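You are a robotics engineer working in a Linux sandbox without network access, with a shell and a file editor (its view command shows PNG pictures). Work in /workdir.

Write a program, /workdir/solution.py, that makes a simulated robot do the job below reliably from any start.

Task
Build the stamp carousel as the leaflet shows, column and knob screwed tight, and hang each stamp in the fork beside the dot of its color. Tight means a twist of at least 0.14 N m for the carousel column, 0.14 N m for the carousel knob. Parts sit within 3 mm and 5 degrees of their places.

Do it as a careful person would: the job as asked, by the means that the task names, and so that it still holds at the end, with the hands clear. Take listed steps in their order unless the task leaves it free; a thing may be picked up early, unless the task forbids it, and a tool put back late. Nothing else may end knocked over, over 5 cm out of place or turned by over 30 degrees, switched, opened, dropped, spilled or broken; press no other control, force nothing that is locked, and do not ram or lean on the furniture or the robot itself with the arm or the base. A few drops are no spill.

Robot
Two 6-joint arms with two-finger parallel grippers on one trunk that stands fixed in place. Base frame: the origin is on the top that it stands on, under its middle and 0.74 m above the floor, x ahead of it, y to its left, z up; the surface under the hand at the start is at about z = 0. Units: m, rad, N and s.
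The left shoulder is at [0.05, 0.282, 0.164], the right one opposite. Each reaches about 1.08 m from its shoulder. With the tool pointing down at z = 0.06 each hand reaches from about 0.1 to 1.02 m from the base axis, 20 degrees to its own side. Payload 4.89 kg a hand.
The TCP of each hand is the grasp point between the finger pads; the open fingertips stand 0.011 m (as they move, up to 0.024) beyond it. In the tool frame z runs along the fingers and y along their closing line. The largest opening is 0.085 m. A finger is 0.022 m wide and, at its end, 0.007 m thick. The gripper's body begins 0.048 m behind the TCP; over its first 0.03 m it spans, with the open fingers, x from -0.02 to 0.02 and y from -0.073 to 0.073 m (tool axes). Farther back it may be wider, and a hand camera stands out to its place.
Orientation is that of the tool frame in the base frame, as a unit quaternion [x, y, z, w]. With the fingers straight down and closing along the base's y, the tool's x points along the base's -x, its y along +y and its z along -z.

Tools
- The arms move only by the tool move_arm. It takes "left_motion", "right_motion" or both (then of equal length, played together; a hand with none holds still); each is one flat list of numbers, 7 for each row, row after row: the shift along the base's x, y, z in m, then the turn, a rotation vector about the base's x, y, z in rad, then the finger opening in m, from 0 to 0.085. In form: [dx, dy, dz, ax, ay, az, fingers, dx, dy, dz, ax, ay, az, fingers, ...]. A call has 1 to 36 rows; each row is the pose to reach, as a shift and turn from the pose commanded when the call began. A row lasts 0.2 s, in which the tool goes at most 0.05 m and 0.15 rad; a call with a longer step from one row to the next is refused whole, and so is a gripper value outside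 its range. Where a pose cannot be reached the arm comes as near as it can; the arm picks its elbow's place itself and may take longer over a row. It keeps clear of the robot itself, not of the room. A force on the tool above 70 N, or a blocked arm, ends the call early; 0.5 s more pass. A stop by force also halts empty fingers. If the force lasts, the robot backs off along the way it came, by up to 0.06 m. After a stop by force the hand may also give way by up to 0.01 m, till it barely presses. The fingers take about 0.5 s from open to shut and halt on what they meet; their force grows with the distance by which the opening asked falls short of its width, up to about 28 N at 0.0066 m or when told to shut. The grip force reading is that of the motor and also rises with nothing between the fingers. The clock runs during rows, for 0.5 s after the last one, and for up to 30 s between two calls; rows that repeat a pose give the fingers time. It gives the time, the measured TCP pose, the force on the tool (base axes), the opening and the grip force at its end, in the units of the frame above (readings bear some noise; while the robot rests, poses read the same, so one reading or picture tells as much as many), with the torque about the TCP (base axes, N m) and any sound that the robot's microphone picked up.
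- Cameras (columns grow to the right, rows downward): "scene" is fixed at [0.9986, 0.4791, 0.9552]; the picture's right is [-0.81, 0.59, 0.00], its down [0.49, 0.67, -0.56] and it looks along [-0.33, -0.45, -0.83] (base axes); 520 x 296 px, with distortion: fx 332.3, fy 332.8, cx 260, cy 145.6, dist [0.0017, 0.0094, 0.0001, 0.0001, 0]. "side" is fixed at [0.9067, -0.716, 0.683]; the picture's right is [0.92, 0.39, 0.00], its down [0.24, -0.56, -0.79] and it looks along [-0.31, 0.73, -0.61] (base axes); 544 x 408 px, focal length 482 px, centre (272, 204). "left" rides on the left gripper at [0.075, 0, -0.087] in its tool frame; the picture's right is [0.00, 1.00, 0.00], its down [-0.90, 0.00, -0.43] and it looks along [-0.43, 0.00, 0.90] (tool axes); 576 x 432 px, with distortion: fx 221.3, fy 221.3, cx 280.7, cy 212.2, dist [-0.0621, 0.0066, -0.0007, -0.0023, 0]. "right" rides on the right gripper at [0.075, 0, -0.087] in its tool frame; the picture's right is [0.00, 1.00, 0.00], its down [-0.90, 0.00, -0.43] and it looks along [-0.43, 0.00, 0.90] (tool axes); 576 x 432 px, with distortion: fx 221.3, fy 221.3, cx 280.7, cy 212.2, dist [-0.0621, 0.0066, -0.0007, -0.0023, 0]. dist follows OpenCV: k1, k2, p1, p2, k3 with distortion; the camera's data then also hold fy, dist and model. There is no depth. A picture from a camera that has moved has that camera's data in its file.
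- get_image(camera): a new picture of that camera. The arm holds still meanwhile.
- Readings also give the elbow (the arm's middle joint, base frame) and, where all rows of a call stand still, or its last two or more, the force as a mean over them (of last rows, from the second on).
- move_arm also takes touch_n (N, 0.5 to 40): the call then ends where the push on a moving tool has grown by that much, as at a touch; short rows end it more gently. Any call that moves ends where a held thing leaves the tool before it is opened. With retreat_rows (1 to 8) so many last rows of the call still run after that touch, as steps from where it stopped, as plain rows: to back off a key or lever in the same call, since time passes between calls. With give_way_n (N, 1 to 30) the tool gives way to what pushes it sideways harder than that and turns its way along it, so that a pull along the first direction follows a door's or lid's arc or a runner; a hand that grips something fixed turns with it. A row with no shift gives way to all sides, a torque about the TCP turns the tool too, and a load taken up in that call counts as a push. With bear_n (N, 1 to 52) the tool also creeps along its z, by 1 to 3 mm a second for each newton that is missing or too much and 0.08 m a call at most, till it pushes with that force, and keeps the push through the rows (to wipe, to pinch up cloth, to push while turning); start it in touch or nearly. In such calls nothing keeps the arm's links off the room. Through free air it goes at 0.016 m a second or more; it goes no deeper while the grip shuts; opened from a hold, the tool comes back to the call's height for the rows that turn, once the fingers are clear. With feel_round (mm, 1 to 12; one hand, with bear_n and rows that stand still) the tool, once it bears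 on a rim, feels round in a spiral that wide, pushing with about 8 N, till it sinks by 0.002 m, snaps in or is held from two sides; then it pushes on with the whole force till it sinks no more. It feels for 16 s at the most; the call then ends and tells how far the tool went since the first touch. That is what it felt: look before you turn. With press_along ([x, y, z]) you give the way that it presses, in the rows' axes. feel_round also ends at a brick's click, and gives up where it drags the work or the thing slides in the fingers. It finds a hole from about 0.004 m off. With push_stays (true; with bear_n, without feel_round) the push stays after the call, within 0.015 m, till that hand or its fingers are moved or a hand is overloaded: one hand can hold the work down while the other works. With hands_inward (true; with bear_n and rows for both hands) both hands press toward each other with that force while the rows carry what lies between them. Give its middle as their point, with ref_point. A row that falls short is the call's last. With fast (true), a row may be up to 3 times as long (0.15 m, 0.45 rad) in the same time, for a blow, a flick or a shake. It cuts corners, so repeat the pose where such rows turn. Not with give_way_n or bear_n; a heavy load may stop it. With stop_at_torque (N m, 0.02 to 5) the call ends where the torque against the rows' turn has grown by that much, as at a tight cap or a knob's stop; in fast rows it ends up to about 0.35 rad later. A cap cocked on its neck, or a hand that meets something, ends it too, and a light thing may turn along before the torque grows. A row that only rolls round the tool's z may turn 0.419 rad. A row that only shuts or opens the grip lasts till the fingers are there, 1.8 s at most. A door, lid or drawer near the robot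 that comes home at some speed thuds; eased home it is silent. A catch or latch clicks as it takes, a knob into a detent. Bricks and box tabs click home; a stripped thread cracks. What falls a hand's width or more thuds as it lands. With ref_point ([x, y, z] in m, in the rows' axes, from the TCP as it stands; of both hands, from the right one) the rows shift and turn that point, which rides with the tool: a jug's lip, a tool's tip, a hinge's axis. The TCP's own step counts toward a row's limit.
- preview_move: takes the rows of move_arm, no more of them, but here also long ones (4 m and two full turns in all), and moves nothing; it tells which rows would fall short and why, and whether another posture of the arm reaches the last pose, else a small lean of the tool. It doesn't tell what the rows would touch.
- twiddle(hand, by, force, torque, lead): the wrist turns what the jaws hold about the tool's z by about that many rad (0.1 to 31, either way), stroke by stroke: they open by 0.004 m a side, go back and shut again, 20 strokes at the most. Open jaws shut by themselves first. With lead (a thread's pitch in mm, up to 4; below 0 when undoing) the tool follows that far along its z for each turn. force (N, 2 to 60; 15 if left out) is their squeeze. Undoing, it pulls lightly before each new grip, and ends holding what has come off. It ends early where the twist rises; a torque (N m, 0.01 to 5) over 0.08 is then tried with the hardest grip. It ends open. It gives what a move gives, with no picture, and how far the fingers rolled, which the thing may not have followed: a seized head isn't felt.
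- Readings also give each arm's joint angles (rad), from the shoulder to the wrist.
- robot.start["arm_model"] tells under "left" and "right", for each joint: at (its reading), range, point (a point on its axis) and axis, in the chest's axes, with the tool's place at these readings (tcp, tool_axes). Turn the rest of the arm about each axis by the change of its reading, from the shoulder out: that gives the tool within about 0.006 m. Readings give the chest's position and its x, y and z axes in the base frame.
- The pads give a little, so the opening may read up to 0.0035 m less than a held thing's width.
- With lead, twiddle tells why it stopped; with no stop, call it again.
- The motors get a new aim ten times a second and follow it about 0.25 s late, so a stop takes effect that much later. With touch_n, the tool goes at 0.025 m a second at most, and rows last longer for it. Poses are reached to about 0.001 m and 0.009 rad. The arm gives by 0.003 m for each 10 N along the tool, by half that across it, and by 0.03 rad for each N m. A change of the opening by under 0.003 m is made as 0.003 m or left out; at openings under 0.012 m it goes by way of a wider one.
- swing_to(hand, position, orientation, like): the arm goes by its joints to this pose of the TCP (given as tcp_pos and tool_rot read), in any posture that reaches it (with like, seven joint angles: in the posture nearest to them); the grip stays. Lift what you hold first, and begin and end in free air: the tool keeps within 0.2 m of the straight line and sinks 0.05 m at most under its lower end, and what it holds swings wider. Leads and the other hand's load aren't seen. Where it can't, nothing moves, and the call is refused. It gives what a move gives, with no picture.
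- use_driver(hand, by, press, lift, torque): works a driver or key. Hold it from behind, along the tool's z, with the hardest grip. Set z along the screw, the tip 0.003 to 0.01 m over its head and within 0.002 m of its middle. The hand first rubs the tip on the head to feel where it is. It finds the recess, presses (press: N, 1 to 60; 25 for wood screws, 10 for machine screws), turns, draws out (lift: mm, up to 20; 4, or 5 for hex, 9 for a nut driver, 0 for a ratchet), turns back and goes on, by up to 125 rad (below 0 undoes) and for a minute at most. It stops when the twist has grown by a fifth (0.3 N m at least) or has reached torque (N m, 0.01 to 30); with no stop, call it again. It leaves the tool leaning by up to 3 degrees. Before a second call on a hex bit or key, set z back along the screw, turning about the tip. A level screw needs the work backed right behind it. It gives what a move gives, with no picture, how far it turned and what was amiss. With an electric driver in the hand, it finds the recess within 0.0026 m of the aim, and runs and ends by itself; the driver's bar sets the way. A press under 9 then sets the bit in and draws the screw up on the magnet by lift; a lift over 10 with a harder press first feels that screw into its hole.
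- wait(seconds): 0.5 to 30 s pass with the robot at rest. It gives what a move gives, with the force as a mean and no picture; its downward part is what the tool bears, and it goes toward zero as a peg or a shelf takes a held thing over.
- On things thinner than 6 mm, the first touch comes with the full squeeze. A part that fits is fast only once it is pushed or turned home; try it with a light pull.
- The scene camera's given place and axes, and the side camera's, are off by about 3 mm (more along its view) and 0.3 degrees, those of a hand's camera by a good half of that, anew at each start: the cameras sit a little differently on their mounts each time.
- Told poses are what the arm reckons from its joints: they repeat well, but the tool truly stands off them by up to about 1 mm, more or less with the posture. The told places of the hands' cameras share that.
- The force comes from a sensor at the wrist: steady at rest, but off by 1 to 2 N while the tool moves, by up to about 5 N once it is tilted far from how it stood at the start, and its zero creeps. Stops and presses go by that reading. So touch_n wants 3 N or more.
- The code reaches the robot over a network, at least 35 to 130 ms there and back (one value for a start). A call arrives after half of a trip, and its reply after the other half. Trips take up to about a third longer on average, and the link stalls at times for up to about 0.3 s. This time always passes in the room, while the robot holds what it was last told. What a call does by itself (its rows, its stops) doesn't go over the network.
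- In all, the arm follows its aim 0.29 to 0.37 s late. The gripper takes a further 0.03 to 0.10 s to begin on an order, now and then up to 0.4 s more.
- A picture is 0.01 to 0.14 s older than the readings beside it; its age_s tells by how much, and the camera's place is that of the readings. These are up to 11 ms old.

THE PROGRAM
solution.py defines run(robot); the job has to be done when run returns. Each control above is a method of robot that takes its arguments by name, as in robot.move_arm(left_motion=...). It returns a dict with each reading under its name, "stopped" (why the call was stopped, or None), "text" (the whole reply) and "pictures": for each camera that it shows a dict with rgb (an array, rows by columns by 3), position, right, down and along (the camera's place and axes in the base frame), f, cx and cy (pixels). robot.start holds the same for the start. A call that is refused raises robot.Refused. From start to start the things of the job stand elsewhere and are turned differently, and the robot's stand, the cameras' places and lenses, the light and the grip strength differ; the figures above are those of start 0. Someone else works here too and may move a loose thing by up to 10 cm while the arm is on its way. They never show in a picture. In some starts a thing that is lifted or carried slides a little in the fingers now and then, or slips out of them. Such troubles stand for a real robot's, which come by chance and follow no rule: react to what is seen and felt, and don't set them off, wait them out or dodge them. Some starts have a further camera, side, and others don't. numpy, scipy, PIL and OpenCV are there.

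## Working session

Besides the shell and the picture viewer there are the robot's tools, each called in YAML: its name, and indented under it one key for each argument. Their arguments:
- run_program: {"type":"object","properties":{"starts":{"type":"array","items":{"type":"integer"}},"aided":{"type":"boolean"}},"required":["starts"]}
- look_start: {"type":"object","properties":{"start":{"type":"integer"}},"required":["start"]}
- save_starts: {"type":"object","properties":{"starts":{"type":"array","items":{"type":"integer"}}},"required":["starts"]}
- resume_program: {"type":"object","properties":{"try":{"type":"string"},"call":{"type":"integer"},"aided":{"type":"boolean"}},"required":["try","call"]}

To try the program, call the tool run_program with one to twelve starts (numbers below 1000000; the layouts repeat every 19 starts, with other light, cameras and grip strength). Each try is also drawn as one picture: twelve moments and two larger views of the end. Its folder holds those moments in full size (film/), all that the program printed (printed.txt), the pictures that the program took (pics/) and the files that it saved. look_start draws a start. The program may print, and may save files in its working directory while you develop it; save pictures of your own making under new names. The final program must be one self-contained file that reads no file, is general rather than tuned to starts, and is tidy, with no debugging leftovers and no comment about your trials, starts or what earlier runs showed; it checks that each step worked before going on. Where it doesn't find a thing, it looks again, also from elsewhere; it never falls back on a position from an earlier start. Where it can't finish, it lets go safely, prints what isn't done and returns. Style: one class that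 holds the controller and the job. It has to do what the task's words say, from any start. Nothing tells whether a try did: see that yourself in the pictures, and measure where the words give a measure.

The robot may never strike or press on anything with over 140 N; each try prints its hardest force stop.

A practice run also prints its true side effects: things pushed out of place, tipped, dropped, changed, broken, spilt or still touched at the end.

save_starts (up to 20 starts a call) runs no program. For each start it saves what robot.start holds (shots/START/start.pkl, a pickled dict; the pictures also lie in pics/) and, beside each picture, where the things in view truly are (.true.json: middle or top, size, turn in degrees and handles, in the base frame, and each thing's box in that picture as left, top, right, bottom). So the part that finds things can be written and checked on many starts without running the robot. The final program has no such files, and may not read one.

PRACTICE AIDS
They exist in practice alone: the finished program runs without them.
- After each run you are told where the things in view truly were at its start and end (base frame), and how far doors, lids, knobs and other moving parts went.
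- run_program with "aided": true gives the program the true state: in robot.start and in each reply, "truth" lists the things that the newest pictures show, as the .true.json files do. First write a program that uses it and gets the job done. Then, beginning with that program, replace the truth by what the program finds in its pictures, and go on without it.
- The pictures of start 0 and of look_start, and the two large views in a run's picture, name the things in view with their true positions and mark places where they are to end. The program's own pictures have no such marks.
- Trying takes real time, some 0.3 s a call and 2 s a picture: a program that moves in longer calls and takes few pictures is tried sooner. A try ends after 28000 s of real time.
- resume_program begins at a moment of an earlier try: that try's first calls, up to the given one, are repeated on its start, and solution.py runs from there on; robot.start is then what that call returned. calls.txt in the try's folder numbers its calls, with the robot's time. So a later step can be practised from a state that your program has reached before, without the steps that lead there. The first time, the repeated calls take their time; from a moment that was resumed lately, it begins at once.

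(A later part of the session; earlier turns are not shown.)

```bash
cd /workdir && cat src/50_job.py src/90_tail.py; cat dev/hooks.py
```

```text
    # ------------------------------------------------------------------ the carousel

    def on_axis(self, height):
        """The upright pose at this height over the middle of the foot."""
        return self.pose((*self.things["foot"].pose[:2, 3], height))

    def hover(self, hand, aim, opening=WIDE_OPEN):
        """Brings a hand to a pose by the carousel, and looks how that stands. `aim` gives the pose anew after each look."""
        for _ in range(4):
            goal = aim()
            self.travel(hand, goal, opening)
            view = self.photograph(hand)
            if hand == self.holder:
                self.check_grip(view)
            if not self.track(self.anchor(), [view]):
                raise RuntimeError("the carousel isn't where it was")
            distance, angle = self.mismatch(goal, aim())
            if distance < 0.006 and angle < 6 * DEG:
                return
        raise RuntimeError("the carousel doesn't stand still")

    def turning_room(self, hand, name, tools):
        """Rates 36 tool poses round the carousel's axis by the room for a clockwise turn from each, and by how near they are."""
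        gaps = self.room(hand, name, tools, ("foot", *self.mounted))
        winding = abs(self.stances(hand, tools)[:, 3] - self.stances(hand, self.tool(hand))[3])
        return np.minimum(np.min([np.roll(gaps, ahead) for ahead in range(-1, 7)], 0), 0.02) - 0.001 * winding

    def turn_about_axis(self, hand, angle, **options):
        """Turns a hand clockwise about the carousel's axis. Tells whether it went on to the end."""
        centre = (self.on_axis(0) - self.tool(hand))[:3, 3] * (1, 1, 0)
        turns = np.outer(np.arange(2, angle / DEG + 1, 2) * DEG, (0, 0, 0, 0, 0, -1))
        return self.command(hand, turns, ref_point=centre.tolist(), **options)

    def thread_holds(self):
        """Gives the held part a turn under a light push, and tells whether it then stands a light pull."""
        self.turn_about_axis(self.holder, 46 * DEG, bear_n=3)
        before = self.tool(self.holder)
        self.creep(self.holder, self.raised(before, 0.007), 0.0005, 3)
        return (self.tool(self.holder) - before)[2, 3] < 0.004

    def seat(self, name):
        """Slips a part over its pin on the carousel's axis, and lets go of it."""
        meets, slipped, _ = SEATS[name]
        self.fetch(name, lambda: self.on_axis(slipped) @ self.spins(8), ("foot", *self.mounted))
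        hand, part = self.holder, self.things[name]
        spin = self.spins(36)[self.turning_room(hand, name, self.holding_at(self.on_axis(slipped) @ self.spins(36))).argmax()]
        for _ in range(3):
            self.hover(hand, lambda: self.holding_at(self.on_axis(meets + 0.03) @ spin))
            self.glide(hand, self.holding_at(self.on_axis(meets + 0.015) @ spin), 0.01)
            self.creep(hand, self.holding_at(self.on_axis(slipped - 0.005) @ spin), 0.001, 4)
            for _ in range(1 if name in THREAD_PITCH else 3):
                if part.pose[2, 3] > slipped + 0.001:
                    self.command(hand, np.zeros((2, 6)), bear_n=8, feel_round=4)
                    self.creep(hand, self.raised(self.tool(hand), slipped - 0.005 - part.pose[2, 3]), 0.001, 4)
            if self.thread_holds() if name in THREAD_PITCH else part.pose[2, 3] < meets - 0.012:
                part.pose = self.pose((*self.on_axis(0)[:2, 3], slipped), self.bearing(part.pose[:3, 0]) * UP)
                self.mounted.append(name)
                return self.withdraw(self.let_go(), 0.17)
            self.creep(hand, self.raised(self.tool(hand), meets + 0.03 - part.pose[2, 3]), touch=8)
        raise RuntimeError(f"the {name} doesn't slip on")

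    def reach_round(self, name, width, height, lean):
        """Brings open fingers down round a mounted part, to a height where it is so wide, with room to turn it. Gives the hand."""
        grasp = self.tool_poses((0, 0, 0, 0, lean, 0))
        grasp[:3, 3] = (self.things[name].pose[2, 3] + height) * UP - self.apply(grasp, (-0.011 * np.sign(lean), 0, self.fingertip(width)))
        grasps = self.spins(36) @ grasp
        merits = [self.turning_room(hand, name, self.on_axis(0) @ grasps) - 0.01 * (hand in self.parked) for hand in HANDS]
        which, spin = np.unravel_index(np.argmax(merits), np.shape(merits))
        hand, grasp = HANDS[which], grasps[spin]
        self.hover(hand, lambda: self.on_axis(0.175 - grasp[2, 3]) @ grasp, width + SPARE_OPENING)
        self.come_down(hand, name, self.on_axis(0) @ grasp)
        return hand

    def screw_in(self, name):
        """Turns a part that sits on its thread till it stops."""
        part, home = self.things[name], SEATS[name][2]
        hand = self.reach_round(name, GRIPS[name][0], GRIPS[name][1][0], 0)
        for _ in range(5):
            before = self.tool(hand)
            self.state = self.robot.twiddle(hand=hand, by=18, force=20, torque=0.1, lead=THREAD_PITCH[name])
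            self.fingers[hand] = self.opening(hand)
            part.pose[2, 3] = max(home, part.pose[2, 3] + (self.tool(hand) - before)[2, 3])
            if "too hard" in self.state["text"] or "twist at the wrist rose" in self.state["text"]:
                part.pose[2, 3] = home
                return self.withdraw(hand, 0.17)
        raise RuntimeError(f"the {name} doesn't screw in")

    def stalls(self, hand, width, angle, torque):
        """Grips the part between the fingers, turns it and lets go. Tells whether the twist rose to a torque within an angle."""
        self.set_fingers(hand, 0)
        stalled = abs(self.opening(hand) - width) < 0.004 and not self.turn_about_axis(hand, angle, stop_at_torque=torque)
        self.set_fingers(hand, width + SPARE_OPENING)
        return stalled

    def tighten(self, name):
        """Takes a screwed-in part where it is widest, turns it till it is well past tight, and tries that with a second grip."""
        width, height, lean = TIGHTENING_GRIPS[name]
        for torque in (0.23, 0.23, 0.2, 0.18):
            hand = self.reach_round(name, width, height, lean)
            tight = self.stalls(hand, width, 36 * DEG, torque) and self.stalls(hand, width, 16 * DEG, torque - 0.02)
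            self.withdraw(hand, 0.17)
            if tight:
                return
        raise RuntimeError(f"the {name} doesn't get tight")

    def mount(self, name):
        if name not in self.mounted:
            self.seat(name)
        if name in THREAD_PITCH:
            self.screw_in(name)
            self.tighten(name)

    # ------------------------------------------------------------------ the stamps

    def hanging(self, colour, outward=0.0, above=0.0):
        """The pose of a stamp in its fork, its label outward, or so far outward of and above that."""
        fork = self.things["wheel"].pose @ self.spins(8)[FORKS.index(colour)]
        return self.pose(self.apply(fork, (HANGING_RADIUS + outward, 0, 0)) + (above - 0.037) * UP, (self.bearing(fork[:3, 0]) + 90 * DEG) * UP)

    def hangs_well(self, colour, leeway):
        """Whether a stamp is in its place, within this share of what the job allows."""
        pose, wanted = self.things[colour].pose, self.hanging(colour, -0.0005)
        offset = self.middle(colour) - self.apply(wanted, self.shapes["stamp"].middle)
        twist = self.wrap(self.bearing(pose[:3, 0]) - self.bearing(wanted[:3, 0]))
        return np.linalg.norm(offset * (1, 1, 0.5)) < leeway * 3 * MM and abs(twist) < leeway * 5 * DEG and pose[2, 2] > np.cos(5 * DEG)

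    def slide_in(self, colour):
        """Fetches a stamp and slides it into its fork from outside, over the lips."""
        self.fetch(colour, lambda: self.hanging(colour)[None], ("wheel",))
        hand = self.holder
        self.hover(hand, lambda: self.holding_at(self.hanging(colour, 0.038, 0.05)))
        for _ in range(3):
            if not self.creep(hand, self.holding_at(self.hanging(colour, 0.038, OVER_THE_LIPS))):
                raise RuntimeError(f"the {colour} stamp met something beside the wheel")
            self.hover(hand, lambda: self.holding_at(self.hanging(colour, 0.038, OVER_THE_LIPS)))
            self.glide(hand, self.holding_at(self.hanging(colour, 0.030, OVER_THE_LIPS)), 0.004)
            self.mounted.append(colour)
            if self.creep(hand, self.holding_at(self.hanging(colour, 0, OVER_THE_LIPS)), 0.002, 4):
                return
            self.mounted.remove(colour)
        self.creep(hand, self.holding_at(self.hanging(colour, 0.038, OVER_THE_LIPS)))
        raise RuntimeError(f"the {colour} stamp doesn't slide into its fork")

    def set_right(self, hand, colour):
        """Lifts a stamp in its fork and brings it over its place."""
        plan = self.plan(colour, [hand], (0,), self.hanging(colour)[None], ("wheel",))
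        if plan and self.take(hand, colour, plan.grasp, 0.008):
            self.check_grip(self.photograph(hand))
            self.creep(hand, self.holding_at(self.hanging(colour, 0, 0.008)), 0.001, 4)

    def lower_into_fork(self):
        self.creep(self.holder, self.holding_at(self.hanging(self.held, 0, -0.001)), 0.001, 3)
        self.things[self.held].pose = self.hanging(self.held)
        self.withdraw(self.let_go(0.010), 0.17)

    def hang(self, colour, leeway=0.65):
        """Hangs a stamp in its fork, and sets it right till it is seen to hang well."""
        hand = self.nearest_hand(self.hanging(colour)[:3, 3])
        for attempt in range(4):
            if colour not in self.mounted:
                self.slide_in(colour)
            if self.held:
                hand = self.holder
                self.lower_into_fork()
            self.locate(hand, colour)
            if colour in self.mounted:
                if self.hangs_well(colour, leeway + 0.1 * attempt):
                    return
                self.set_right(hand, colour)
        raise RuntimeError(f"the {colour} stamp doesn't hang well")

    def inspect(self):
        """Looks at the finished carousel from all round, and sees to any stamp that has shifted."""
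        axis = self.on_axis(0.09)[:3, 3]
        hand = self.nearest_hand(axis)
        self.locate(hand, "wheel")
        views = self.look_round(hand, axis, self.bearing(self.things["wheel"].pose[:3, 0]), 8, 0.23)
        self.track("wheel", views)
        amiss = [colour for colour in HANGING_ORDER if not (self.track(colour, views) and self.hangs_well(colour, 0.8))]
        for colour in amiss:
            self.hang(colour, 0.8)

    # ------------------------------------------------------------------ the whole job

    @staticmethod
    def title(name):
        return name + " stamp" if name in FORKS else name

    def empty_hands(self):
        """Sets a held part down where there is room, and brings the hands back into free air."""
        name, hand = self.held, self.holder
        if name in self.mounted:
            self.lower_into_fork()
        elif name:
            self.creep(hand, self.raised(self.tool(hand), 0.03), touch=8)
            spots = np.array([*self.free_spots(name, np.linalg.norm(self.shapes[self.things[name].kind].points[:, :2], axis=1).max()), self.taken_from])
            gaps = self.clearance(hand, self.holding_at(self.raised(spots, 0.02)), self.opening(hand))
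            winding = abs(self.stances(hand, self.holding_at(spots))[:, 3] - self.stances(hand, self.tool(hand))[3])
            self.put_down(spots[np.argmax(np.minimum(gaps, 0.015) - 0.0005 * winding)])
        for hand in HANDS:
            self.withdraw(hand, 0.18)

    def recover(self):
        self.empty_hands()
        if self.tints:
            self.locate(self.nearest_hand(self.middle("foot")), self.anchor())

    def persevere(self, step, *arguments):
        """Does a step, with a fresh start after each setback. Tells whether it got done."""
        for attempt in range(7):
            try:
                if attempt:
                    self.recover()
                step(*arguments)
                return True
            except (RuntimeError, self.robot.Refused) as trouble:
                print(f"Setback: {trouble}.")
        return False

    def stand_clear(self):
        self.empty_hands()
        for hand, other in (HANDS, HANDS[::-1]):
            if hand not in self.parked:
                self.park(hand, self.tool(other)[None])

    def work(self):
        steps = {"finding the parts": (self.survey,)}
        steps.update({f"mounting the {name}": (self.mount, name) for name in SEATS})
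        steps.update({f"hanging the {colour} stamp": (self.hang, colour) for colour in HANGING_ORDER})
        steps["the last check"] = (self.inspect,)
        undone = list(itertools.dropwhile(lambda title: self.persevere(*steps[title]), steps))
        try:
            self.stand_clear()
        except (RuntimeError, self.robot.Refused) as trouble:
            print(f"Setback: {trouble}.")
            if self.held:
                self.creep(self.holder, self.raised(self.tool(self.holder), -self.tool(self.holder)[2, 3]))
                self.withdraw(self.let_go(), 0.18)
        print(f"Not done: {', '.join(undone)}." if undone else "The carousel is built and all stamps hang in their forks.")


def run(robot):
    CarouselJob(robot).work()


import pickle, time, copy, traceback, re
NAMES=dict(paid='red',copy='blue',draft='yellow',posted='green',entered='white',overdue='orange',filed='purple',void='black')
def tname(n):
    w=n.split()
    return w[1] if w[0]=='carousel' else (n if len(w)<2 or w[1]=='tray' else NAMES.get(w[0],n))
class Spy:
    def __init__(s,robot): s.r=robot; s.start=robot.start; s.Refused=robot.Refused; s.n=0; s.T={}; s.f=open('log.txt','a'); s.t=0; s.fresh={}; s.inhand=None; s.P=[]
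    def log(s,*a): print(f'[{s.n} {s.t:.0f}]',*a,file=s.f,flush=True)
    def watch(s,r):
        j=s.j; now={tname(t['name']):t for t in r.get('truth') or []}
        for n,t in now.items():
            o=s.T.get(n)
            if n==j.held:
                if 'left_tcp_pos' not in r: continue
                h=j.holder; T=j.pose(r[h+'_tcp_pos'],Rotation.from_quat(r[h+'_tool_rot']).as_rotvec()); c=(t['centre']-T[:3,3])@T[:3,:3]*1000
                if s.inhand is None or s.inhand[0]!=n or np.linalg.norm(c-s.inhand[1])>2.5:
                    if s.inhand and s.inhand[0]==n: s.log('  SLID',n,s.inhand[1].round(1),'->',c.round(1),'tilt',t['tilt'],'open',r[h+'_opening'])
                    s.inhand=(n,c)
            elif o and not (s.inhand and s.inhand[0]==n) and (np.linalg.norm(np.subtract(t['centre'],o['centre']))>(.012 if n in FORKS and n in j.mounted or n in SEATS and n in j.mounted else .004) or abs(t['tilt']-o['tilt'])>10):
                s.log('  MOVED',n,o['centre'],'->',t['centre'],'yaw',o['yaw'],t['yaw'],'tilt',t['tilt'])
        if s.inhand and s.inhand[0]!=j.held and s.inhand[0] in now: s.inhand=None
        s.T.update(now); s.fresh=now
    def __getattr__(s,k):
        def call(**kw):
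            r=getattr(s.r,k)(**kw); s.n+=1; s.t=r.get('time',s.t)
            try: s.watch(r)
            except Exception as e: s.log('hook',repr(e))
            o={a:b for a,b in kw.items() if 'motion' not in a and a!='ref_point'}
            if k!='get_image' and (r.get('stopped') or set(o)-{'touch_n'} or 'sound' in r['text'].lower() or 'reach' in r['text'] or 'hear' in r['text']):
                h=kw.get('hand') or ('left' if 'left_motion' in kw else 'right')
                extra=' '.join(l for l in r['text'].split('\n') if not l.startswith(('left_','right_','time','chest','truth')))
                extra=re.sub('joints allow a turn.*','',extra)
                s.log('   ',k,h[0],o,'z=%.4f'%r[h+'_tcp_pos'][2],'F',np.round(r[h+'_ft_force'],1),'Mz',r[h+'_moment'][2],'w',r[h+'_opening'],'|',re.sub(r'; the commanded.*|stopped in | \((left|right) hand\)','',str(r.get('stopped') or ''))[:70],extra[:330])
            return r
        return call
class Dev(CarouselJob):
    def __init__(s,robot):
        super().__init__(Spy(robot)); s.meta=[]; s.log=s.robot.log; s.robot.j=s
    def photograph(s,cam):
        v=super().photograph(cam)
        m=dict(cam=cam,call=s.robot.n,tag=[f.name for f in traceback.extract_stack() if f.name in vars(CarouselJob)][1:],truth=s.robot.fresh,held=s.held,grip=s.grip,mounted=list(s.mounted),lost=set(s.lost),tints=dict(s.tints),mount_error=dict(s.mount_error),
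               things={n:(t.kind,t.pose.copy()) for n,t in s.things.items()},told=v.told,camera=v.camera,focal=v.focal,centre=v.centre,dist=v.dist)
        if cam in HANDS: m.update(tool=s.tool(cam),opening=s.opening(cam))
        with open('meta.pkl','ab') as f: pickle.dump(m,f)
        return v
    def err(s,n):
        if n not in s.things: return ''
        t=s.robot.fresh.get(n) or s.robot.T.get(n)
        if n in TRAYS: t=min([t for k,t in s.robot.T.items() if 'tray' in k] or [None],key=lambda t:t and np.linalg.norm(s.middle(n)-t['centre']))
        if not t: return ''
        P=s.things[n].pose; d=(s.middle(n)-t['centre'])*1000; o=f'{n} d=({d[0]:.1f},{d[1]:.1f}'
        o+=f',z{(P[2,3]-t["foot_top_z"][0])*1000:.1f})' if t['tilt']<10 else f',{d[2]:.1f})'
        if s.things[n].kind in('stamp','wheel'): o+=f' yaw{s.wrap(s.bearing(P[:3,0])-t["yaw"]*DEG)/DEG:.1f}'
        return o+f' tilt{np.degrees(np.arccos(min(1,P[2,2]))):.1f}/{t["tilt"]}'+('' if n in s.robot.fresh else ' OLD')
    def fit(s,*a,**k):
        r=super().fit(*a,**k); s.scores=getattr(s,'scores',[])+[r[1]]; return r
    def settle(s,*a,**k):
        r=super().settle(*a,**k); s.ss=getattr(s,'ss',[])+[r[1]]; return r
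    def track(s,n,v,*a):
        s.ss=[]; b=s.middle(n); r=super().track(n,v,*a); mv=np.linalg.norm(s.middle(n)-b)*1000
        if n=='wheel' and 'wheel' in s.robot.fresh and abs(s.wrap(s.bearing(s.things[n].pose[:3,0])-s.robot.fresh[n]['yaw']*DEG))>.2: s.log('  WRONG DOTS')
        if len(s.ss)>1 or mv>3 or not r or traceback.extract_stack()[-2].name!='track_others':
            s.log('  track',n,r,len(v),f'{s.ss[0]:.2f}',np.round(sorted(s.ss[1:])[::-1][:2],2) if s.ss[1:] else '',f'mv{mv:.1f}',s.err(n))
        return r
    def track_others(s,n,v):
        b=set(s.lost); super().track_others(n,v)
        for o in s.lost-b: s.log('  LOST',o,s.err(o))
    def has_its_colour(s,n,v):
        t=s.handle_tint(n,v); d={c:np.linalg.norm((t-s.tints[c])*(.35,1,1)) for c in FORKS}; own=d.pop(n); r=super().has_its_colour(n,v)
        if not r or own>min(d.values()): s.log('  COLOUR',n,r,round(own,2),round(min(d.values()),2))
        return r
    def check_grip(s,v):
        s.scores=[]; g=s.grip; super().check_grip(v); D=s.grip@np.linalg.inv(g)
        s.log('  grip',np.round(s.scores[:1]+sorted(s.scores[1:])[-1:],2),((s.grip-g)[:3,3]*1000).round(1),(Rotation.from_matrix(D[:3,:3]).as_rotvec()/DEG).round(1),s.err(s.held))
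    def register(s,names,*a):
        s.ss=[]; super().register(names,*a); s.log('  register',a[0],np.round(sorted(s.ss)[::-1][:len(names)+2],2))
    def calibrate(s,h,v):
        super().calibrate(h,v); e=s.mount_error[h]; s.log('  calib',h,len(v),(e[:3,3]*1000).round(1),(Rotation.from_matrix(e[:3,:3]).as_rotvec()/DEG).round(2),s.err('foot'))
    def take(s,h,n,g,*a):
        s.log('take',h,n,(s.stances(h,g)[3:5]/DEG).round(),'room',s.room(h,n,g[None])[0].round(4)); s.scores=[]; r=super().take(h,n,g,*a); s.log('  took',r,np.round(s.scores,2),s.opening(h)); return r
    def stalls(s,h,*a):
        y=s.stances(h,s.tool(h))[3]; r=super().stalls(h,*a); s.log('  stalls',r,a[-1],f'turned {(y-s.stances(h,s.tool(h))[3])/DEG:.1f} open Mz',s.state[h+'_moment'][2],[(n,s.robot.T[n]['yaw']) for n in ('foot','column','knob') if n in s.robot.fresh]); return r
    def follow(s,h,g,o):
        n=len(s.snags[h]); r=super().follow(h,g,o)
        if len(s.snags[h])>n: s.log('  SNAG',h,s.stances(h,s.tool(h)).round(3),'goal',s.stances(h,g).round(3))
        return r
    def thread_holds(s):
        z=s.things[s.held].pose[2,3]; e=s.err(s.held); r=super().thread_holds(); s.log('  thread',r,f'z={z:.4f} -> {s.things[s.held].pose[2,3]:.4f}',e); return r
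    def hangs_well(s,c,lee):
        r=super().hangs_well(c,lee); W=s.hanging(c,-.0005); o=(s.middle(c)-s.apply(W,s.shapes['stamp'].middle))@W[:3,:3]*1000; tw=s.wrap(s.bearing(s.things[c].pose[:3,0])-s.bearing(W[:3,0]))/DEG
        x=''; t,w=s.robot.T.get(c),s.robot.T.get('wheel')
        if t and w:
            d=np.subtract(t['centre'],w['centre']); a=(w['yaw']+45*FORKS.index(c))*DEG
            x=f'TRUE out {d@s.heading(a)*1000-66:.1f} side {d@s.heading(a+90*DEG)*1000:.1f} z {t["centre"][2]} yaw {s.wrap(t["yaw"]*DEG-a-90*DEG)/DEG:.1f} tilt {t["tilt"]}'
        s.log('  HANGS' if r else '  AMISS',c,f'out {-o[1]:.1f} side {o[0]:.1f} up {o[2]:.1f} yaw {tw:.1f} tilt {np.degrees(np.arccos(min(1,s.things[c].pose[2,2]))):.1f}',x); return r
    def persevere(s,step,*a):
        def logged(*a):
            s.log('STEP',step.__name__,*a)
            try: step(*a)
            except Exception as e: s.log('SETBACK',repr(e)); raise
        r=super().persevere(logged,*a)
        if step.__name__=='survey':
            s.log('  ','; '.join(s.err(n) for n in s.things)); pickle.dump({n:(t.kind,t.pose) for n,t in s.things.items()},open('things.pkl','wb'))
        return r
    def recover(s):
        s.log('recover')
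        try: super().recover()
        except Exception as e: s.log('SETBACK in recover',repr(e)); raise
for _n in ('seek','put_down','make_room','shift_leaflet','screw_in','tighten','set_right'):
    def _w(_n=_n):
        def f(s,*a): s.log(_n,*[x for x in a if isinstance(x,str)]); return getattr(CarouselJob,_n)(s,*a)
        return f
    setattr(Dev,_n,_w())
def resumed(robot,d,call):
    j=Dev(robot); M=[]
    with open(f'/workdir/runs/{d}/meta.pkl','rb') as f:
        while True:
            try: M.append(pickle.load(f))
            except EOFError: break
    m=[m for m in M if m['call']<=call][-1]
    j.things={n:SimpleNamespace(kind=k,pose=p.copy()) for n,(k,p) in m['things'].items()}; j.mounted=list(m['mounted']); j.mount_error=m['mount_error']
    j.tints=m['tints']; j.lost=set(m['lost']); j.leaflet_home=j.things['leaflet'].pose; j.fingers={h:j.opening(h) for h in HANDS}; j.robot.n=call
    if m['held']: j.held,j.grip,j.holder=m['held'],m['grip'],m['cam']; j.fingers[j.holder]=0; j.taken_from=j.things[j.held].pose
    return j
def run(robot):
    j=Dev(robot); t0=time.process_time()
    try: j.work()
    except Exception: j.log(traceback.format_exc()); print(traceback.format_exc()[-300:])
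    j.log('END cpu',round(time.process_time()-t0))
```

```bash
cd /workdir && cat src/10_shapes.py src/20_vision.py
```

```text
    # ------------------------------------------------------------------ geometry

    @staticmethod
    def pose(position=(0, 0, 0), turn=(0, 0, 0)):
        """The pose with this position and rotation vector."""
        pose = np.eye(4)
        pose[:3, :3] = Rotation.from_rotvec(turn).as_matrix()
        pose[:3, 3] = position
        return pose

    @staticmethod
    def apply(pose, points):
        return np.asarray(points) @ pose[:3, :3].T + pose[:3, 3]

    @staticmethod
    def unit(vectors):
        return vectors / (np.linalg.norm(vectors, axis=-1, keepdims=True) + 1e-12)

    @staticmethod
    def wrap(angle, period=2 * np.pi):
        return (angle + period / 2) % period - period / 2

    @staticmethod
    def heading(angle):
        """The level unit vector (or vectors) at this angle from the base's x."""
        return np.stack([np.cos(angle), np.sin(angle), np.zeros_like(angle)], -1)

    @staticmethod
    def bearing(vector):
        return np.arctan2(vector[..., 1], vector[..., 0])

    @staticmethod
    def mismatch(pose, other):
        """The distance and the angle between two poses."""
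        return np.linalg.norm((pose - other)[:3, 3]), Rotation.from_matrix(pose[:3, :3] @ other[:3, :3].T).magnitude()

    def spins(self, count, span=2 * np.pi):
        """Evenly spaced turns about the vertical."""
        return np.array([self.pose(turn=angle * UP) for angle in np.arange(count) * span / count])

    # ------------------------------------------------------------------ shapes of the things
    # An edge is a row (point, tangent, normal of one face, normal of the other, crease or not).
    # A solid is (centre, half sizes, round or not, rotation vector). Both are written in mm.

    def ring_edges(self, centre, radius, normals=((0, 1), (0, 1)), crease=True):
        """A level circle between two faces, whose normals are given as (outward, upward)."""
        count = int(np.clip(radius * 3, 16, 120))
        out = self.heading(np.arange(count) * 2 * np.pi / count)
        faces = [outward * out + upward * UP for outward, upward in normals]
        return np.c_[centre + radius * out, np.cross(UP, out), *faces, np.full(count, crease)]

    def line_edges(self, start, end, normals, crease=True, spacing=2.5):
        start, end = np.array(start, float), np.array(end, float)
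        count = max(1, round(np.linalg.norm(end - start) / spacing))
        points = start + np.outer((np.arange(count) + 0.5) / count, end - start)
        return np.c_[points, np.tile(np.r_[self.unit(end - start), *normals, crease], (count, 1))]

    def prism_edges(self, corners, extent, spacing=2.5):
        """The edges of a convex polygon that is drawn out along a vector."""
        corners, extent = np.array(corners, float), np.array(extent, float)
        axis, following = self.unit(extent), np.roll(corners, -1, 0)
        sides = self.unit(np.cross(following - corners, axis))
        edges = []
        for a, b, side, before in zip(corners, following, sides, np.roll(sides, 1, 0)):
            edges += [self.line_edges(a, b, (side, -axis), spacing=spacing),
                      self.line_edges(a + extent, b + extent, (side, axis), spacing=spacing),
                      self.line_edges(a, a + extent, (side, before), spacing=spacing)]
        return edges

    def lathe(self, profile):
        """The edges and solids of a body of revolution."""
        outline = np.array([(0, profile[0][1]), *profile, (0, profile[-1][1])], float)
        normals = self.unit(np.diff(outline, axis=0)[:, ::-1] * (1, -1))
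        edges, solids = [], []
        for (radius, z), below, above in zip(profile, normals, normals[1:]):
            if below[0] * above[1] > below[1] * above[0]:
                edges.append(self.ring_edges(z * UP, radius, (below, above), below @ above < 0.45))
        half_step = np.pi / 32
        for (r0, z0), (r1, z1), (outward, upward) in zip(profile, profile[1:], normals[1:]):
            if z1 == z0:
                continue
            solids.append(((0, 0, (z0 + z1) / 2), ((r0 + r1) / 2, (r0 + r1) / 2, (z1 - z0) / 2), True, (0, 0, 0)))
            for angle in np.arange(32) * 2 * half_step:
                out = self.heading(angle)
                faces = [outward * self.heading(angle + s * half_step) + upward * UP for s in (-1, 1)]
                edges.append(self.line_edges(r0 * out + z0 * UP, r1 * out + z1 * UP, faces, crease=False))
        return edges, solids

    def make_shape(self, kind):
        edges, solids = self.lathe(PROFILES[kind]) if kind in PROFILES else ([], [])
        level, top = (0, 0, 0), (UP, UP)
        if kind == "stamp":
            edges += self.prism_edges([(-21.6, -11.2, 3), (21.6, -11.2, 3), (21.6, 11.2, 3), (-21.6, 11.2, 3)], 15 * UP)
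            solids.append(((0, 0, 10.5), (21.6, 11.2, 7.5), False, level))
        elif kind == "wheel":
            solids.append(((0, 0, 2.85), (51.3, 51.3, 2.85), True, level))
            edges.append(self.ring_edges(16 * UP, 4.4))
            rim = self.ring_edges(5.7 * UP, 51.3)
            edges.append(rim[abs(self.wrap(self.bearing(rim), 45 * DEG)) > 16 * DEG])
            for angle in np.arange(8) * 45 * DEG:
                fork = self.pose(5.7 * UP, angle * UP)
                edges.append(self.ring_edges(self.apply(fork, (38.8, 0, 0)), 9))
                edges.append(self.line_edges(*self.apply(fork, [(60.5, -5, 0), (60.5, 5, 0)]), top))
                for side in (-1, 1):
                    for y, start in ((5.6, 62), (12.5, 53)):
                        edges.append(self.line_edges(*self.apply(fork, [(start, side * y, 0), (78, side * y, 0)]), top))
                    solids.append((self.apply(fork, (68, side * 9.1, -2.8)), (18, 3.4, 2.8), False, angle * UP))
        elif kind == "tray":
            for s in (-1, 1):
                edges += [self.line_edges((s * 120, -135, 9), (s * 120, 135, 9), top, spacing=10),
                          self.line_edges((-110, s * 145, 9), (110, s * 145, 9), top, spacing=10)]
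                solids += [((s * 117, 0, 5), (3, 145, 5), False, level), ((0, s * 142, 5), (120, 3, 5), False, level),
                           ((0, s * 75, 6.5), (3.5, 3.5, 6.5), True, level)]
        elif kind == "leaflet":
            corners = np.array([(-210, -96, 1), (210, -96, 1), (210, 56, 265), (-210, 56, 265)])
            face = self.unit(np.cross((1, 0, 0), corners[2] - corners[1]))
            edges += [self.line_edges(a, b, (face, face), spacing=12) for a, b in zip(corners, np.roll(corners, -1, 0))]
            solids += [((0, -19, 132), (212, 3, 154), False, (-30 * DEG, 0, 0)), ((0, 0, 1), (210, 96, 1), False, level)]
        elif kind == "stand":
            edges.append(self.ring_edges(0 * UP, 45))
            solids += [((0, 0, 500), (50, 50, 500), True, level), ((0, 0, 50), (55, 55, 50), True, level)]
            solids += [((60, s * 420, 112), (70, 70, 112), True, level) for s in (-1, 1)]
        edges = np.vstack(edges)
        points = edges[:, :3] * MM
        centres, halves, rounded, turns = (np.array(column, float) for column in zip(*solids))
        middle = (points.min(0) + points.max(0)) / 2
        return SimpleNamespace(
            points=points, tangents=edges[:, 3:6], normals=edges[:, 6:12].reshape(-1, 2, 3), creases=edges[:, 12] > 0,
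            centres=centres * MM, halves=halves * MM, rounded=rounded > 0, turns=Rotation.from_rotvec(turns).as_matrix(),
            middle=middle, extent=points.max(0) - middle, radius=np.linalg.norm(points - middle, axis=1).max(),
            hull=points[np.unique(np.round(points / 0.009), axis=0, return_index=True)[1]])

    def middle(self, name):
        thing = self.things[name]
        return self.apply(thing.pose, self.shapes[thing.kind].middle)

    def upright(self, name):
        return self.things[name].pose[2, 2] > np.cos(15 * DEG)

    def ground(self, point):
        """The height of the table or tray under a point."""
        trays = [thing.pose for thing in self.things.values() if thing.kind == "tray"]
        inside = [(abs((point[:2] - tray[:2, 3]) @ tray[:2, :2]) < self.shapes["tray"].extent[:2]).all() for tray in trays]
        return TRAY_FLOOR if any(inside) else 0.0

    def in_solids(self, kind, pose, points):
        """These points in the frame of each solid of a thing."""
        shape = self.shapes[kind]
        local = (points - pose[:3, 3]) @ pose[:3, :3]
        return np.einsum("nki,kij->nkj", local[:, None] - shape.centres, shape.turns)

    def distances(self, kind, pose, points):
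        """How far each point lies outside a thing."""
        shape = self.shapes[kind]
        corner = np.where(shape.rounded, shape.halves[:, 0], 0)
        excess = abs(self.in_solids(kind, pose, points)) - shape.halves
        flat = excess[..., :2] + corner[:, None]
        across = np.linalg.norm(np.maximum(flat, 0), axis=-1) + np.minimum(flat.max(-1), 0) - corner
        both = np.stack([across, excess[..., 2]], -1)
        return (np.linalg.norm(np.maximum(both, 0), axis=-1) + np.minimum(both.max(-1), 0)).min(1)

    def hides(self, kind, pose, points, eye, margin):
        """Which points a thing, grown by a margin, hides from an eye."""
        shape = self.shapes[kind]
        start = self.in_solids(kind, pose, points)
        ray = self.in_solids(kind, pose, eye[None]) - start + 1e-9
        halves = np.maximum(shape.halves + margin, 1e-4)
        radius = np.where(shape.rounded, halves[:, 0], 1.0)
        ends = np.stack([(-halves - start) / ray, (halves - start) / ray])
        a, b = (ray[..., :2] ** 2).sum(-1), (ray * start)[..., :2].sum(-1)
        root = np.sqrt(np.maximum(b * b - a * ((start[..., :2] ** 2).sum(-1) - radius ** 2), 0))
        enter = np.maximum(ends.min(0).max(-1), (-b - root) / a)
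        leave = np.minimum(ends.max(0).min(-1), (-b + root) / a)
        return ((enter > 0) & (enter < leave) & (enter < 1)).any(1)

    # ------------------------------------------------------------------ pictures

    def make_view(self, picture, hand=None, opening=0.0, tool=None):
        """A picture made ready for measuring: its camera, its edges and what the fingers hide."""
        left, _, right = np.linalg.svd(np.array([picture["right"], picture["down"], picture["along"]], float).T)
        told = self.pose(picture["position"])
        told[:3, :3] = left @ right
        rgb = picture["rgb"].astype(np.float32)
        image = np.log(cv2.GaussianBlur(rgb, (0, 0), 0.7) + 25) @ OPPONENTS
        view = SimpleNamespace(
            hand=hand, told=told, camera=told @ self.mount_error.get(hand, np.eye(4)), rgb=rgb, image=image,
            focal=np.array([picture["f"], picture.get("fy", picture["f"])]), centre=np.array([picture["cx"], picture["cy"]]),
            dist=np.zeros(5) if picture.get("dist") is None else picture["dist"],
            edges=self.edge_field(image), free=np.zeros(rgb.shape[:2], np.uint8))
        view.free[3:-3, 3:-3] = 1
        if hand:
            for piece in self.hand_outlines(opening):
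                pixels, _ = self.project(view, self.apply(tool, piece))
                cv2.fillConvexPoly(view.free, cv2.convexHull(np.round(pixels).astype(np.int32)), 0)
            view.free = cv2.erode(view.free, np.ones((5, 5), np.uint8))
        return view

    def photograph(self, camera):
        picture = self.robot.get_image(camera=camera)["pictures"][camera]
        if camera in HANDS:
            return self.make_view(picture, camera, self.opening(camera), self.tool(camera))
        return self.make_view(picture)

    def hand_outlines(self, opening):
        """Convex pieces, in the tool frame, that cover what a hand's camera sees of the hand."""
        inner, tip = opening / 2, self.fingertip(opening)
        pad = [(inner, tip), (inner + 0.008, tip), (inner + 0.011, tip - 0.037), (inner, tip - 0.037)]
        links = [(inner, tip - 0.037), (inner + 0.01, tip - 0.032), (inner + 0.031, tip - 0.052), (0.066, -0.075), (0.005, -0.075)]
        palm = [(0, -0.06), (0.04, -0.06), (0.04, -0.08), (0, -0.08)]
        return [[(x, side * y, z) for y, z in outline for x in (-width, width)]
                for outline, width in ((pad, 0.0115), (links, 0.014), (palm, 0.025)) for side in (-1, 1)]

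    @staticmethod
    def edge_field(image):
        """The squared colour gradient at each pixel, as a vector at twice its angle."""
        along_x, along_y = (cv2.Scharr(image, cv2.CV_32F, *order, scale=1 / 32) for order in ((1, 0), (0, 1)))
        return np.dstack([(along_x ** 2 - along_y ** 2).sum(-1), 2 * (along_x * along_y).sum(-1)])

    def doubled(self, directions):
        """Unit vectors at twice the angles of these directions."""
        return self.heading(2 * self.bearing(directions))[..., :2].astype(np.float32)

    @staticmethod
    def sample(image, pixels, method=cv2.INTER_LINEAR):
        pixels = np.asarray(pixels, np.float32)
        values = cv2.remap(image, pixels.reshape(len(pixels), -1, 2), None, method, borderMode=cv2.BORDER_REPLICATE)
        return values.reshape(pixels.shape[:-1] + image.shape[2:])

    @staticmethod
    def project(view, points):
        """The pixels and depths of points."""
        local = (points - view.camera[:3, 3]) @ view.camera[:3, :3]
        depth = np.maximum(local[..., 2], 1e-3)
        x, y = np.clip(local[..., 0] / depth, -3, 3), np.clip(local[..., 1] / depth, -3, 3)
        k1, k2, p1, p2, k3 = view.dist
        square = x * x + y * y
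        limited = np.minimum(square, 4)
        gain = 1 + limited * (k1 + limited * (k2 + limited * k3))
        bent = np.stack([x * gain + 2 * p1 * x * y + p2 * (square + 2 * x * x),
                         y * gain + 2 * p2 * x * y + p1 * (square + 2 * y * y)], -1)
        return bent * view.focal + view.centre, depth

    def in_sight(self, view, points, name):
        """Which points of the named thing neither the hand nor another thing hides in a view."""
        eye = view.camera[:3, 3]
        seen = self.sample(view.free, self.project(view, points)[0], cv2.INTER_NEAREST) > 0
        for other, thing in self.things.items():
            if other == name or thing.kind == "tray" or not seen.any():
                continue
            pose = thing.pose
            shape = self.shapes[thing.kind]
            offset = np.cross(self.unit(points - eye), self.apply(pose, shape.middle) - eye)
            near = seen & (np.linalg.norm(offset, axis=1) < shape.radius + 0.003)
            if near.any():
                seen[near] = ~self.hides(thing.kind, pose, points[near], eye, 0.001)
        return seen

    def outline(self, kind, pose, eye):
        """The points and tangents of those edges of a thing that show from an eye."""
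        shape = self.shapes[kind]
        towards = self.unit((eye - pose[:3, 3]) @ pose[:3, :3] - shape.points)
        facing = np.einsum("nfi,ni->nf", shape.normals, towards)
        front = facing > 0
        shows = (front[:, 0] != front[:, 1]) | (shape.creases & (facing.min(1) > 0.1))
        shows &= abs((shape.tangents * towards).sum(1)) < 0.96
        points, tangents = self.apply(pose, shape.points[shows]), shape.tangents[shows] @ pose[:3, :3].T
        clear = ~self.hides(kind, pose, points, eye, -0.0007) if len(points) else []
        return points[clear], tangents[clear]

    # ------------------------------------------------------------------ fitting shapes to edges

    def match_edges(self, view, name, kind, pose, reach):
        """Pairs a thing's outline with the picture's edges up to `reach` pixels away.

        Gives, for each point of the outline, how its pixel moves across the edge as the point
        moves, how many pixels off the edge lies, how clear the edge is, and the pixels to a metre.
        """
        eye = view.camera[:3, 3]
        points, tangents = self.outline(kind, pose, eye)
        seen = self.in_sight(view, points, name) if len(points) else np.zeros(0, bool)
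        if seen.sum() < 6:
            return None
        points, tangents = points[seen], tangents[seen]
        across = self.unit(np.cross(tangents, points - eye))
        pixels, depth = self.project(view, points)
        normals = self.unit(self.project(view, points + 1e-4 * tangents)[0] - pixels)[:, ::-1] * (-1, 1)
        gain = ((self.project(view, points + 1e-4 * across)[0] - pixels) * normals).sum(1) / 1e-4
        steps = np.arange(-np.ceil(reach) - 1, np.ceil(reach) + 1.1, 0.5)
        field = self.sample(view.edges, pixels[:, None] + steps[:, None] * normals[:, None], cv2.INTER_CUBIC)
        strength = np.sqrt(np.maximum(np.einsum("nsi,ni->ns", field, self.doubled(normals)), 0))
        before, here, after = strength[:, :-2], strength[:, 1:-1], strength[:, 2:]
        clarity = here ** 2 / (here ** 2 + FAINT_EDGE ** 2) * ((here >= before) & (here > after))
        offsets = steps[1:-1] + np.clip(0.25 * (after - before) / (2 * here - before - after + 1e-9), -0.5, 0.5)
        best = np.arange(len(points)), (clarity * np.exp(-(offsets / reach) ** 2)).argmax(1)
        return SimpleNamespace(points=points, slopes=across * gain[:, None], offsets=offsets[best],
                               clarity=clarity[best], scale=view.focal[0] / depth)

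    @staticmethod
    def robust_step(rows, offsets, weights, prior, pull, tolerance):
        """A least-squares step that gives little heed to stray edges, under a prior."""
        step = np.zeros(rows.shape[1])
        for _ in range(4):
            heed = weights / (1 + ((offsets - rows @ step) / tolerance) ** 2)
            step = np.linalg.solve(rows.T * heed @ rows + prior, rows.T @ (heed * offsets) + prior @ pull)
        return step

    def fit(self, name, kind, guess, views, spread, reach=0.004, axes=np.eye(3)):
        """The pose near a guess that fits the views best, and how well it does (0 to 1).

        `spread` tells how far the guess may be off: along and about each of the axes.
        """
        pose, moved = guess, np.zeros(6)
        scaled = np.kron(np.eye(2), axes) / spread
        prior = scaled @ scaled.T
        middle = self.shapes[kind].middle
        for shrink in (1, 0.7, 0.5, 0.35, 0.25, 0.15, 0.15):
            pivot = self.apply(pose, middle)
            matches = []
            for view in views:
                pixels = np.clip(shrink * reach * view.focal[0] / np.linalg.norm(pivot - view.camera[:3, 3]), 1.5, 14)
                match = self.match_edges(view, name, kind, pose, pixels)
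                if match:
                    match.tolerance = np.full(len(match.points), pixels / 2.5)
                    matches.append(match)
            if not matches:
                return guess, 0.0
            points, slopes, offsets, clarity, tolerance, scale = (
                np.concatenate([getattr(match, key) for match in matches])
                for key in ("points", "slopes", "offsets", "clarity", "tolerance", "scale"))
            rows = np.c_[slopes, np.cross(points - pivot, slopes)]
            step = self.robust_step(rows, offsets, clarity ** 2, prior, -moved, tolerance)
            moved += step
            pose = self.pose(pivot + step[:3], step[3:]) @ self.pose(-pivot) @ pose
        agreement = clarity * np.exp(-((offsets - rows @ step) / (0.8 + 0.0006 * scale)) ** 2)
        return pose, float(np.average(agreement, weights=scale))

    def edge_map(self, name, views, grid, height, cell):
        """The edges of all views as they would lie in a level plane, but for those of other known things."""
        points = np.dstack([grid, np.full(grid.shape[:2], height)]).astype(np.float32)
        total, weights = 0, 0.05
        for view in views:
            pixels, depth = self.project(view, points)
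            above = view.camera[2, 3] - height
            image = cv2.GaussianBlur(view.image, (0, 0), max(0.3, 0.4 * cell * view.focal[0] / max(above, 0.05)))
            field = self.edge_field(self.sample(image, pixels))
            free = cv2.erode(self.sample(view.free, pixels, cv2.INTER_NEAREST), np.ones((3, 3), np.uint8))
            weight = free * (max(above, 0) / np.linalg.norm(points - view.camera[:3, 3], axis=-1)) ** 4
            total = total + field * (weight / (np.linalg.norm(field, axis=-1) + FAINT_EDGE ** 2))[..., None]
            weights = weights + weight
        for other, thing in self.things.items():
            shape = self.shapes[thing.kind]
            near = np.linalg.norm(points - self.apply(thing.pose, shape.middle), axis=-1) < shape.radius + 0.01
            if other not in (name, self.held) and near.any():
                total[near] *= (self.distances(thing.kind, thing.pose, points[near]) > 0.006)[:, None]
        return (total / weights[..., None]).astype(np.float32)

    def candidates(self, name, kind, rests, views, centre, reach, count):
        """Likely poses of a thing that rests in one of the given ways within reach of a centre."""
        radius = self.shapes[kind].radius
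        cell = float(np.clip(radius / 25, min(0.0025, reach / 50), 0.008))
        size, border = 2 * int(reach / cell) + 1, int(2 * radius / cell) + 1
        axis = (np.arange(size + 2 * border) - border - size // 2) * cell
        grid = np.dstack(np.meshgrid(axis + centre[0], axis + centre[1]))
        maps, scores = {}, np.zeros((len(rests), size, size), np.float32)
        for score, rest in zip(scores, rests):
            points, tangents = self.outline(kind, rest, 3 * UP)
            spaced = np.unique(np.round(points[:, :2] / 0.004), axis=0, return_index=True)[1]
            chosen = np.random.default_rng(0).permutation(spaced)[:90]
            for point, probe in zip(points[chosen], self.doubled(tangents[chosen]) / len(chosen)):
                level = round(point[2] / 0.004)
                if level not in maps:
                    maps[level] = self.edge_map(name, views, grid, level * 0.004, cell)
                column, row = np.round(point[:2] / cell).astype(int) + border
                score -= maps[level][row:row + size, column:column + size] @ probe
        best = scores.max(0)
        rows, columns = np.nonzero(best >= cv2.dilate(best, np.ones((7, 7), np.uint8)))
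        order = np.argsort(-best[rows, columns])[:count]
        return [self.pose((*grid[row + border, column + border], 0)) @ rests[scores[:, row, column].argmax()]
                for row, column in zip(rows[order], columns[order])]

    def calibrate(self, hand, views):
        """Finds how a hand's camera sits on its mount, from views of the foot from all round."""
        foot, error, total = self.things["foot"].pose, np.eye(4), np.zeros(8)
        prior = np.diag(1 / np.array([0.002] * 3 + [0.003] * 3 + [0.02] * 2) ** 2)
        for reach in (7, 5, 3.5, 2.5, 2, 1.5, 1.5):
            rows, offsets, weights = [], [], []
            for view in views:
                view.camera = view.told @ error
                match = self.match_edges(view, "foot", "foot", foot, reach)
                if match:
                    axes, eye = view.camera[:3, :3], view.camera[:3, 3]
                    rows.append(np.c_[-match.slopes @ axes, -np.cross(match.points - eye, match.slopes) @ axes, match.slopes[:, :2]])
                    offsets.append(match.offsets)
                    weights.append(match.clarity ** 2)
            step = self.robust_step(np.vstack(rows), np.concatenate(offsets), np.concatenate(weights), prior, -total, reach / 2.5)
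            total += step
            error, foot = error @ self.pose(step[:3], step[3:6]), self.pose((*step[6:], 0)) @ foot
        self.mount_error[hand], self.things["foot"].pose = error, foot
```

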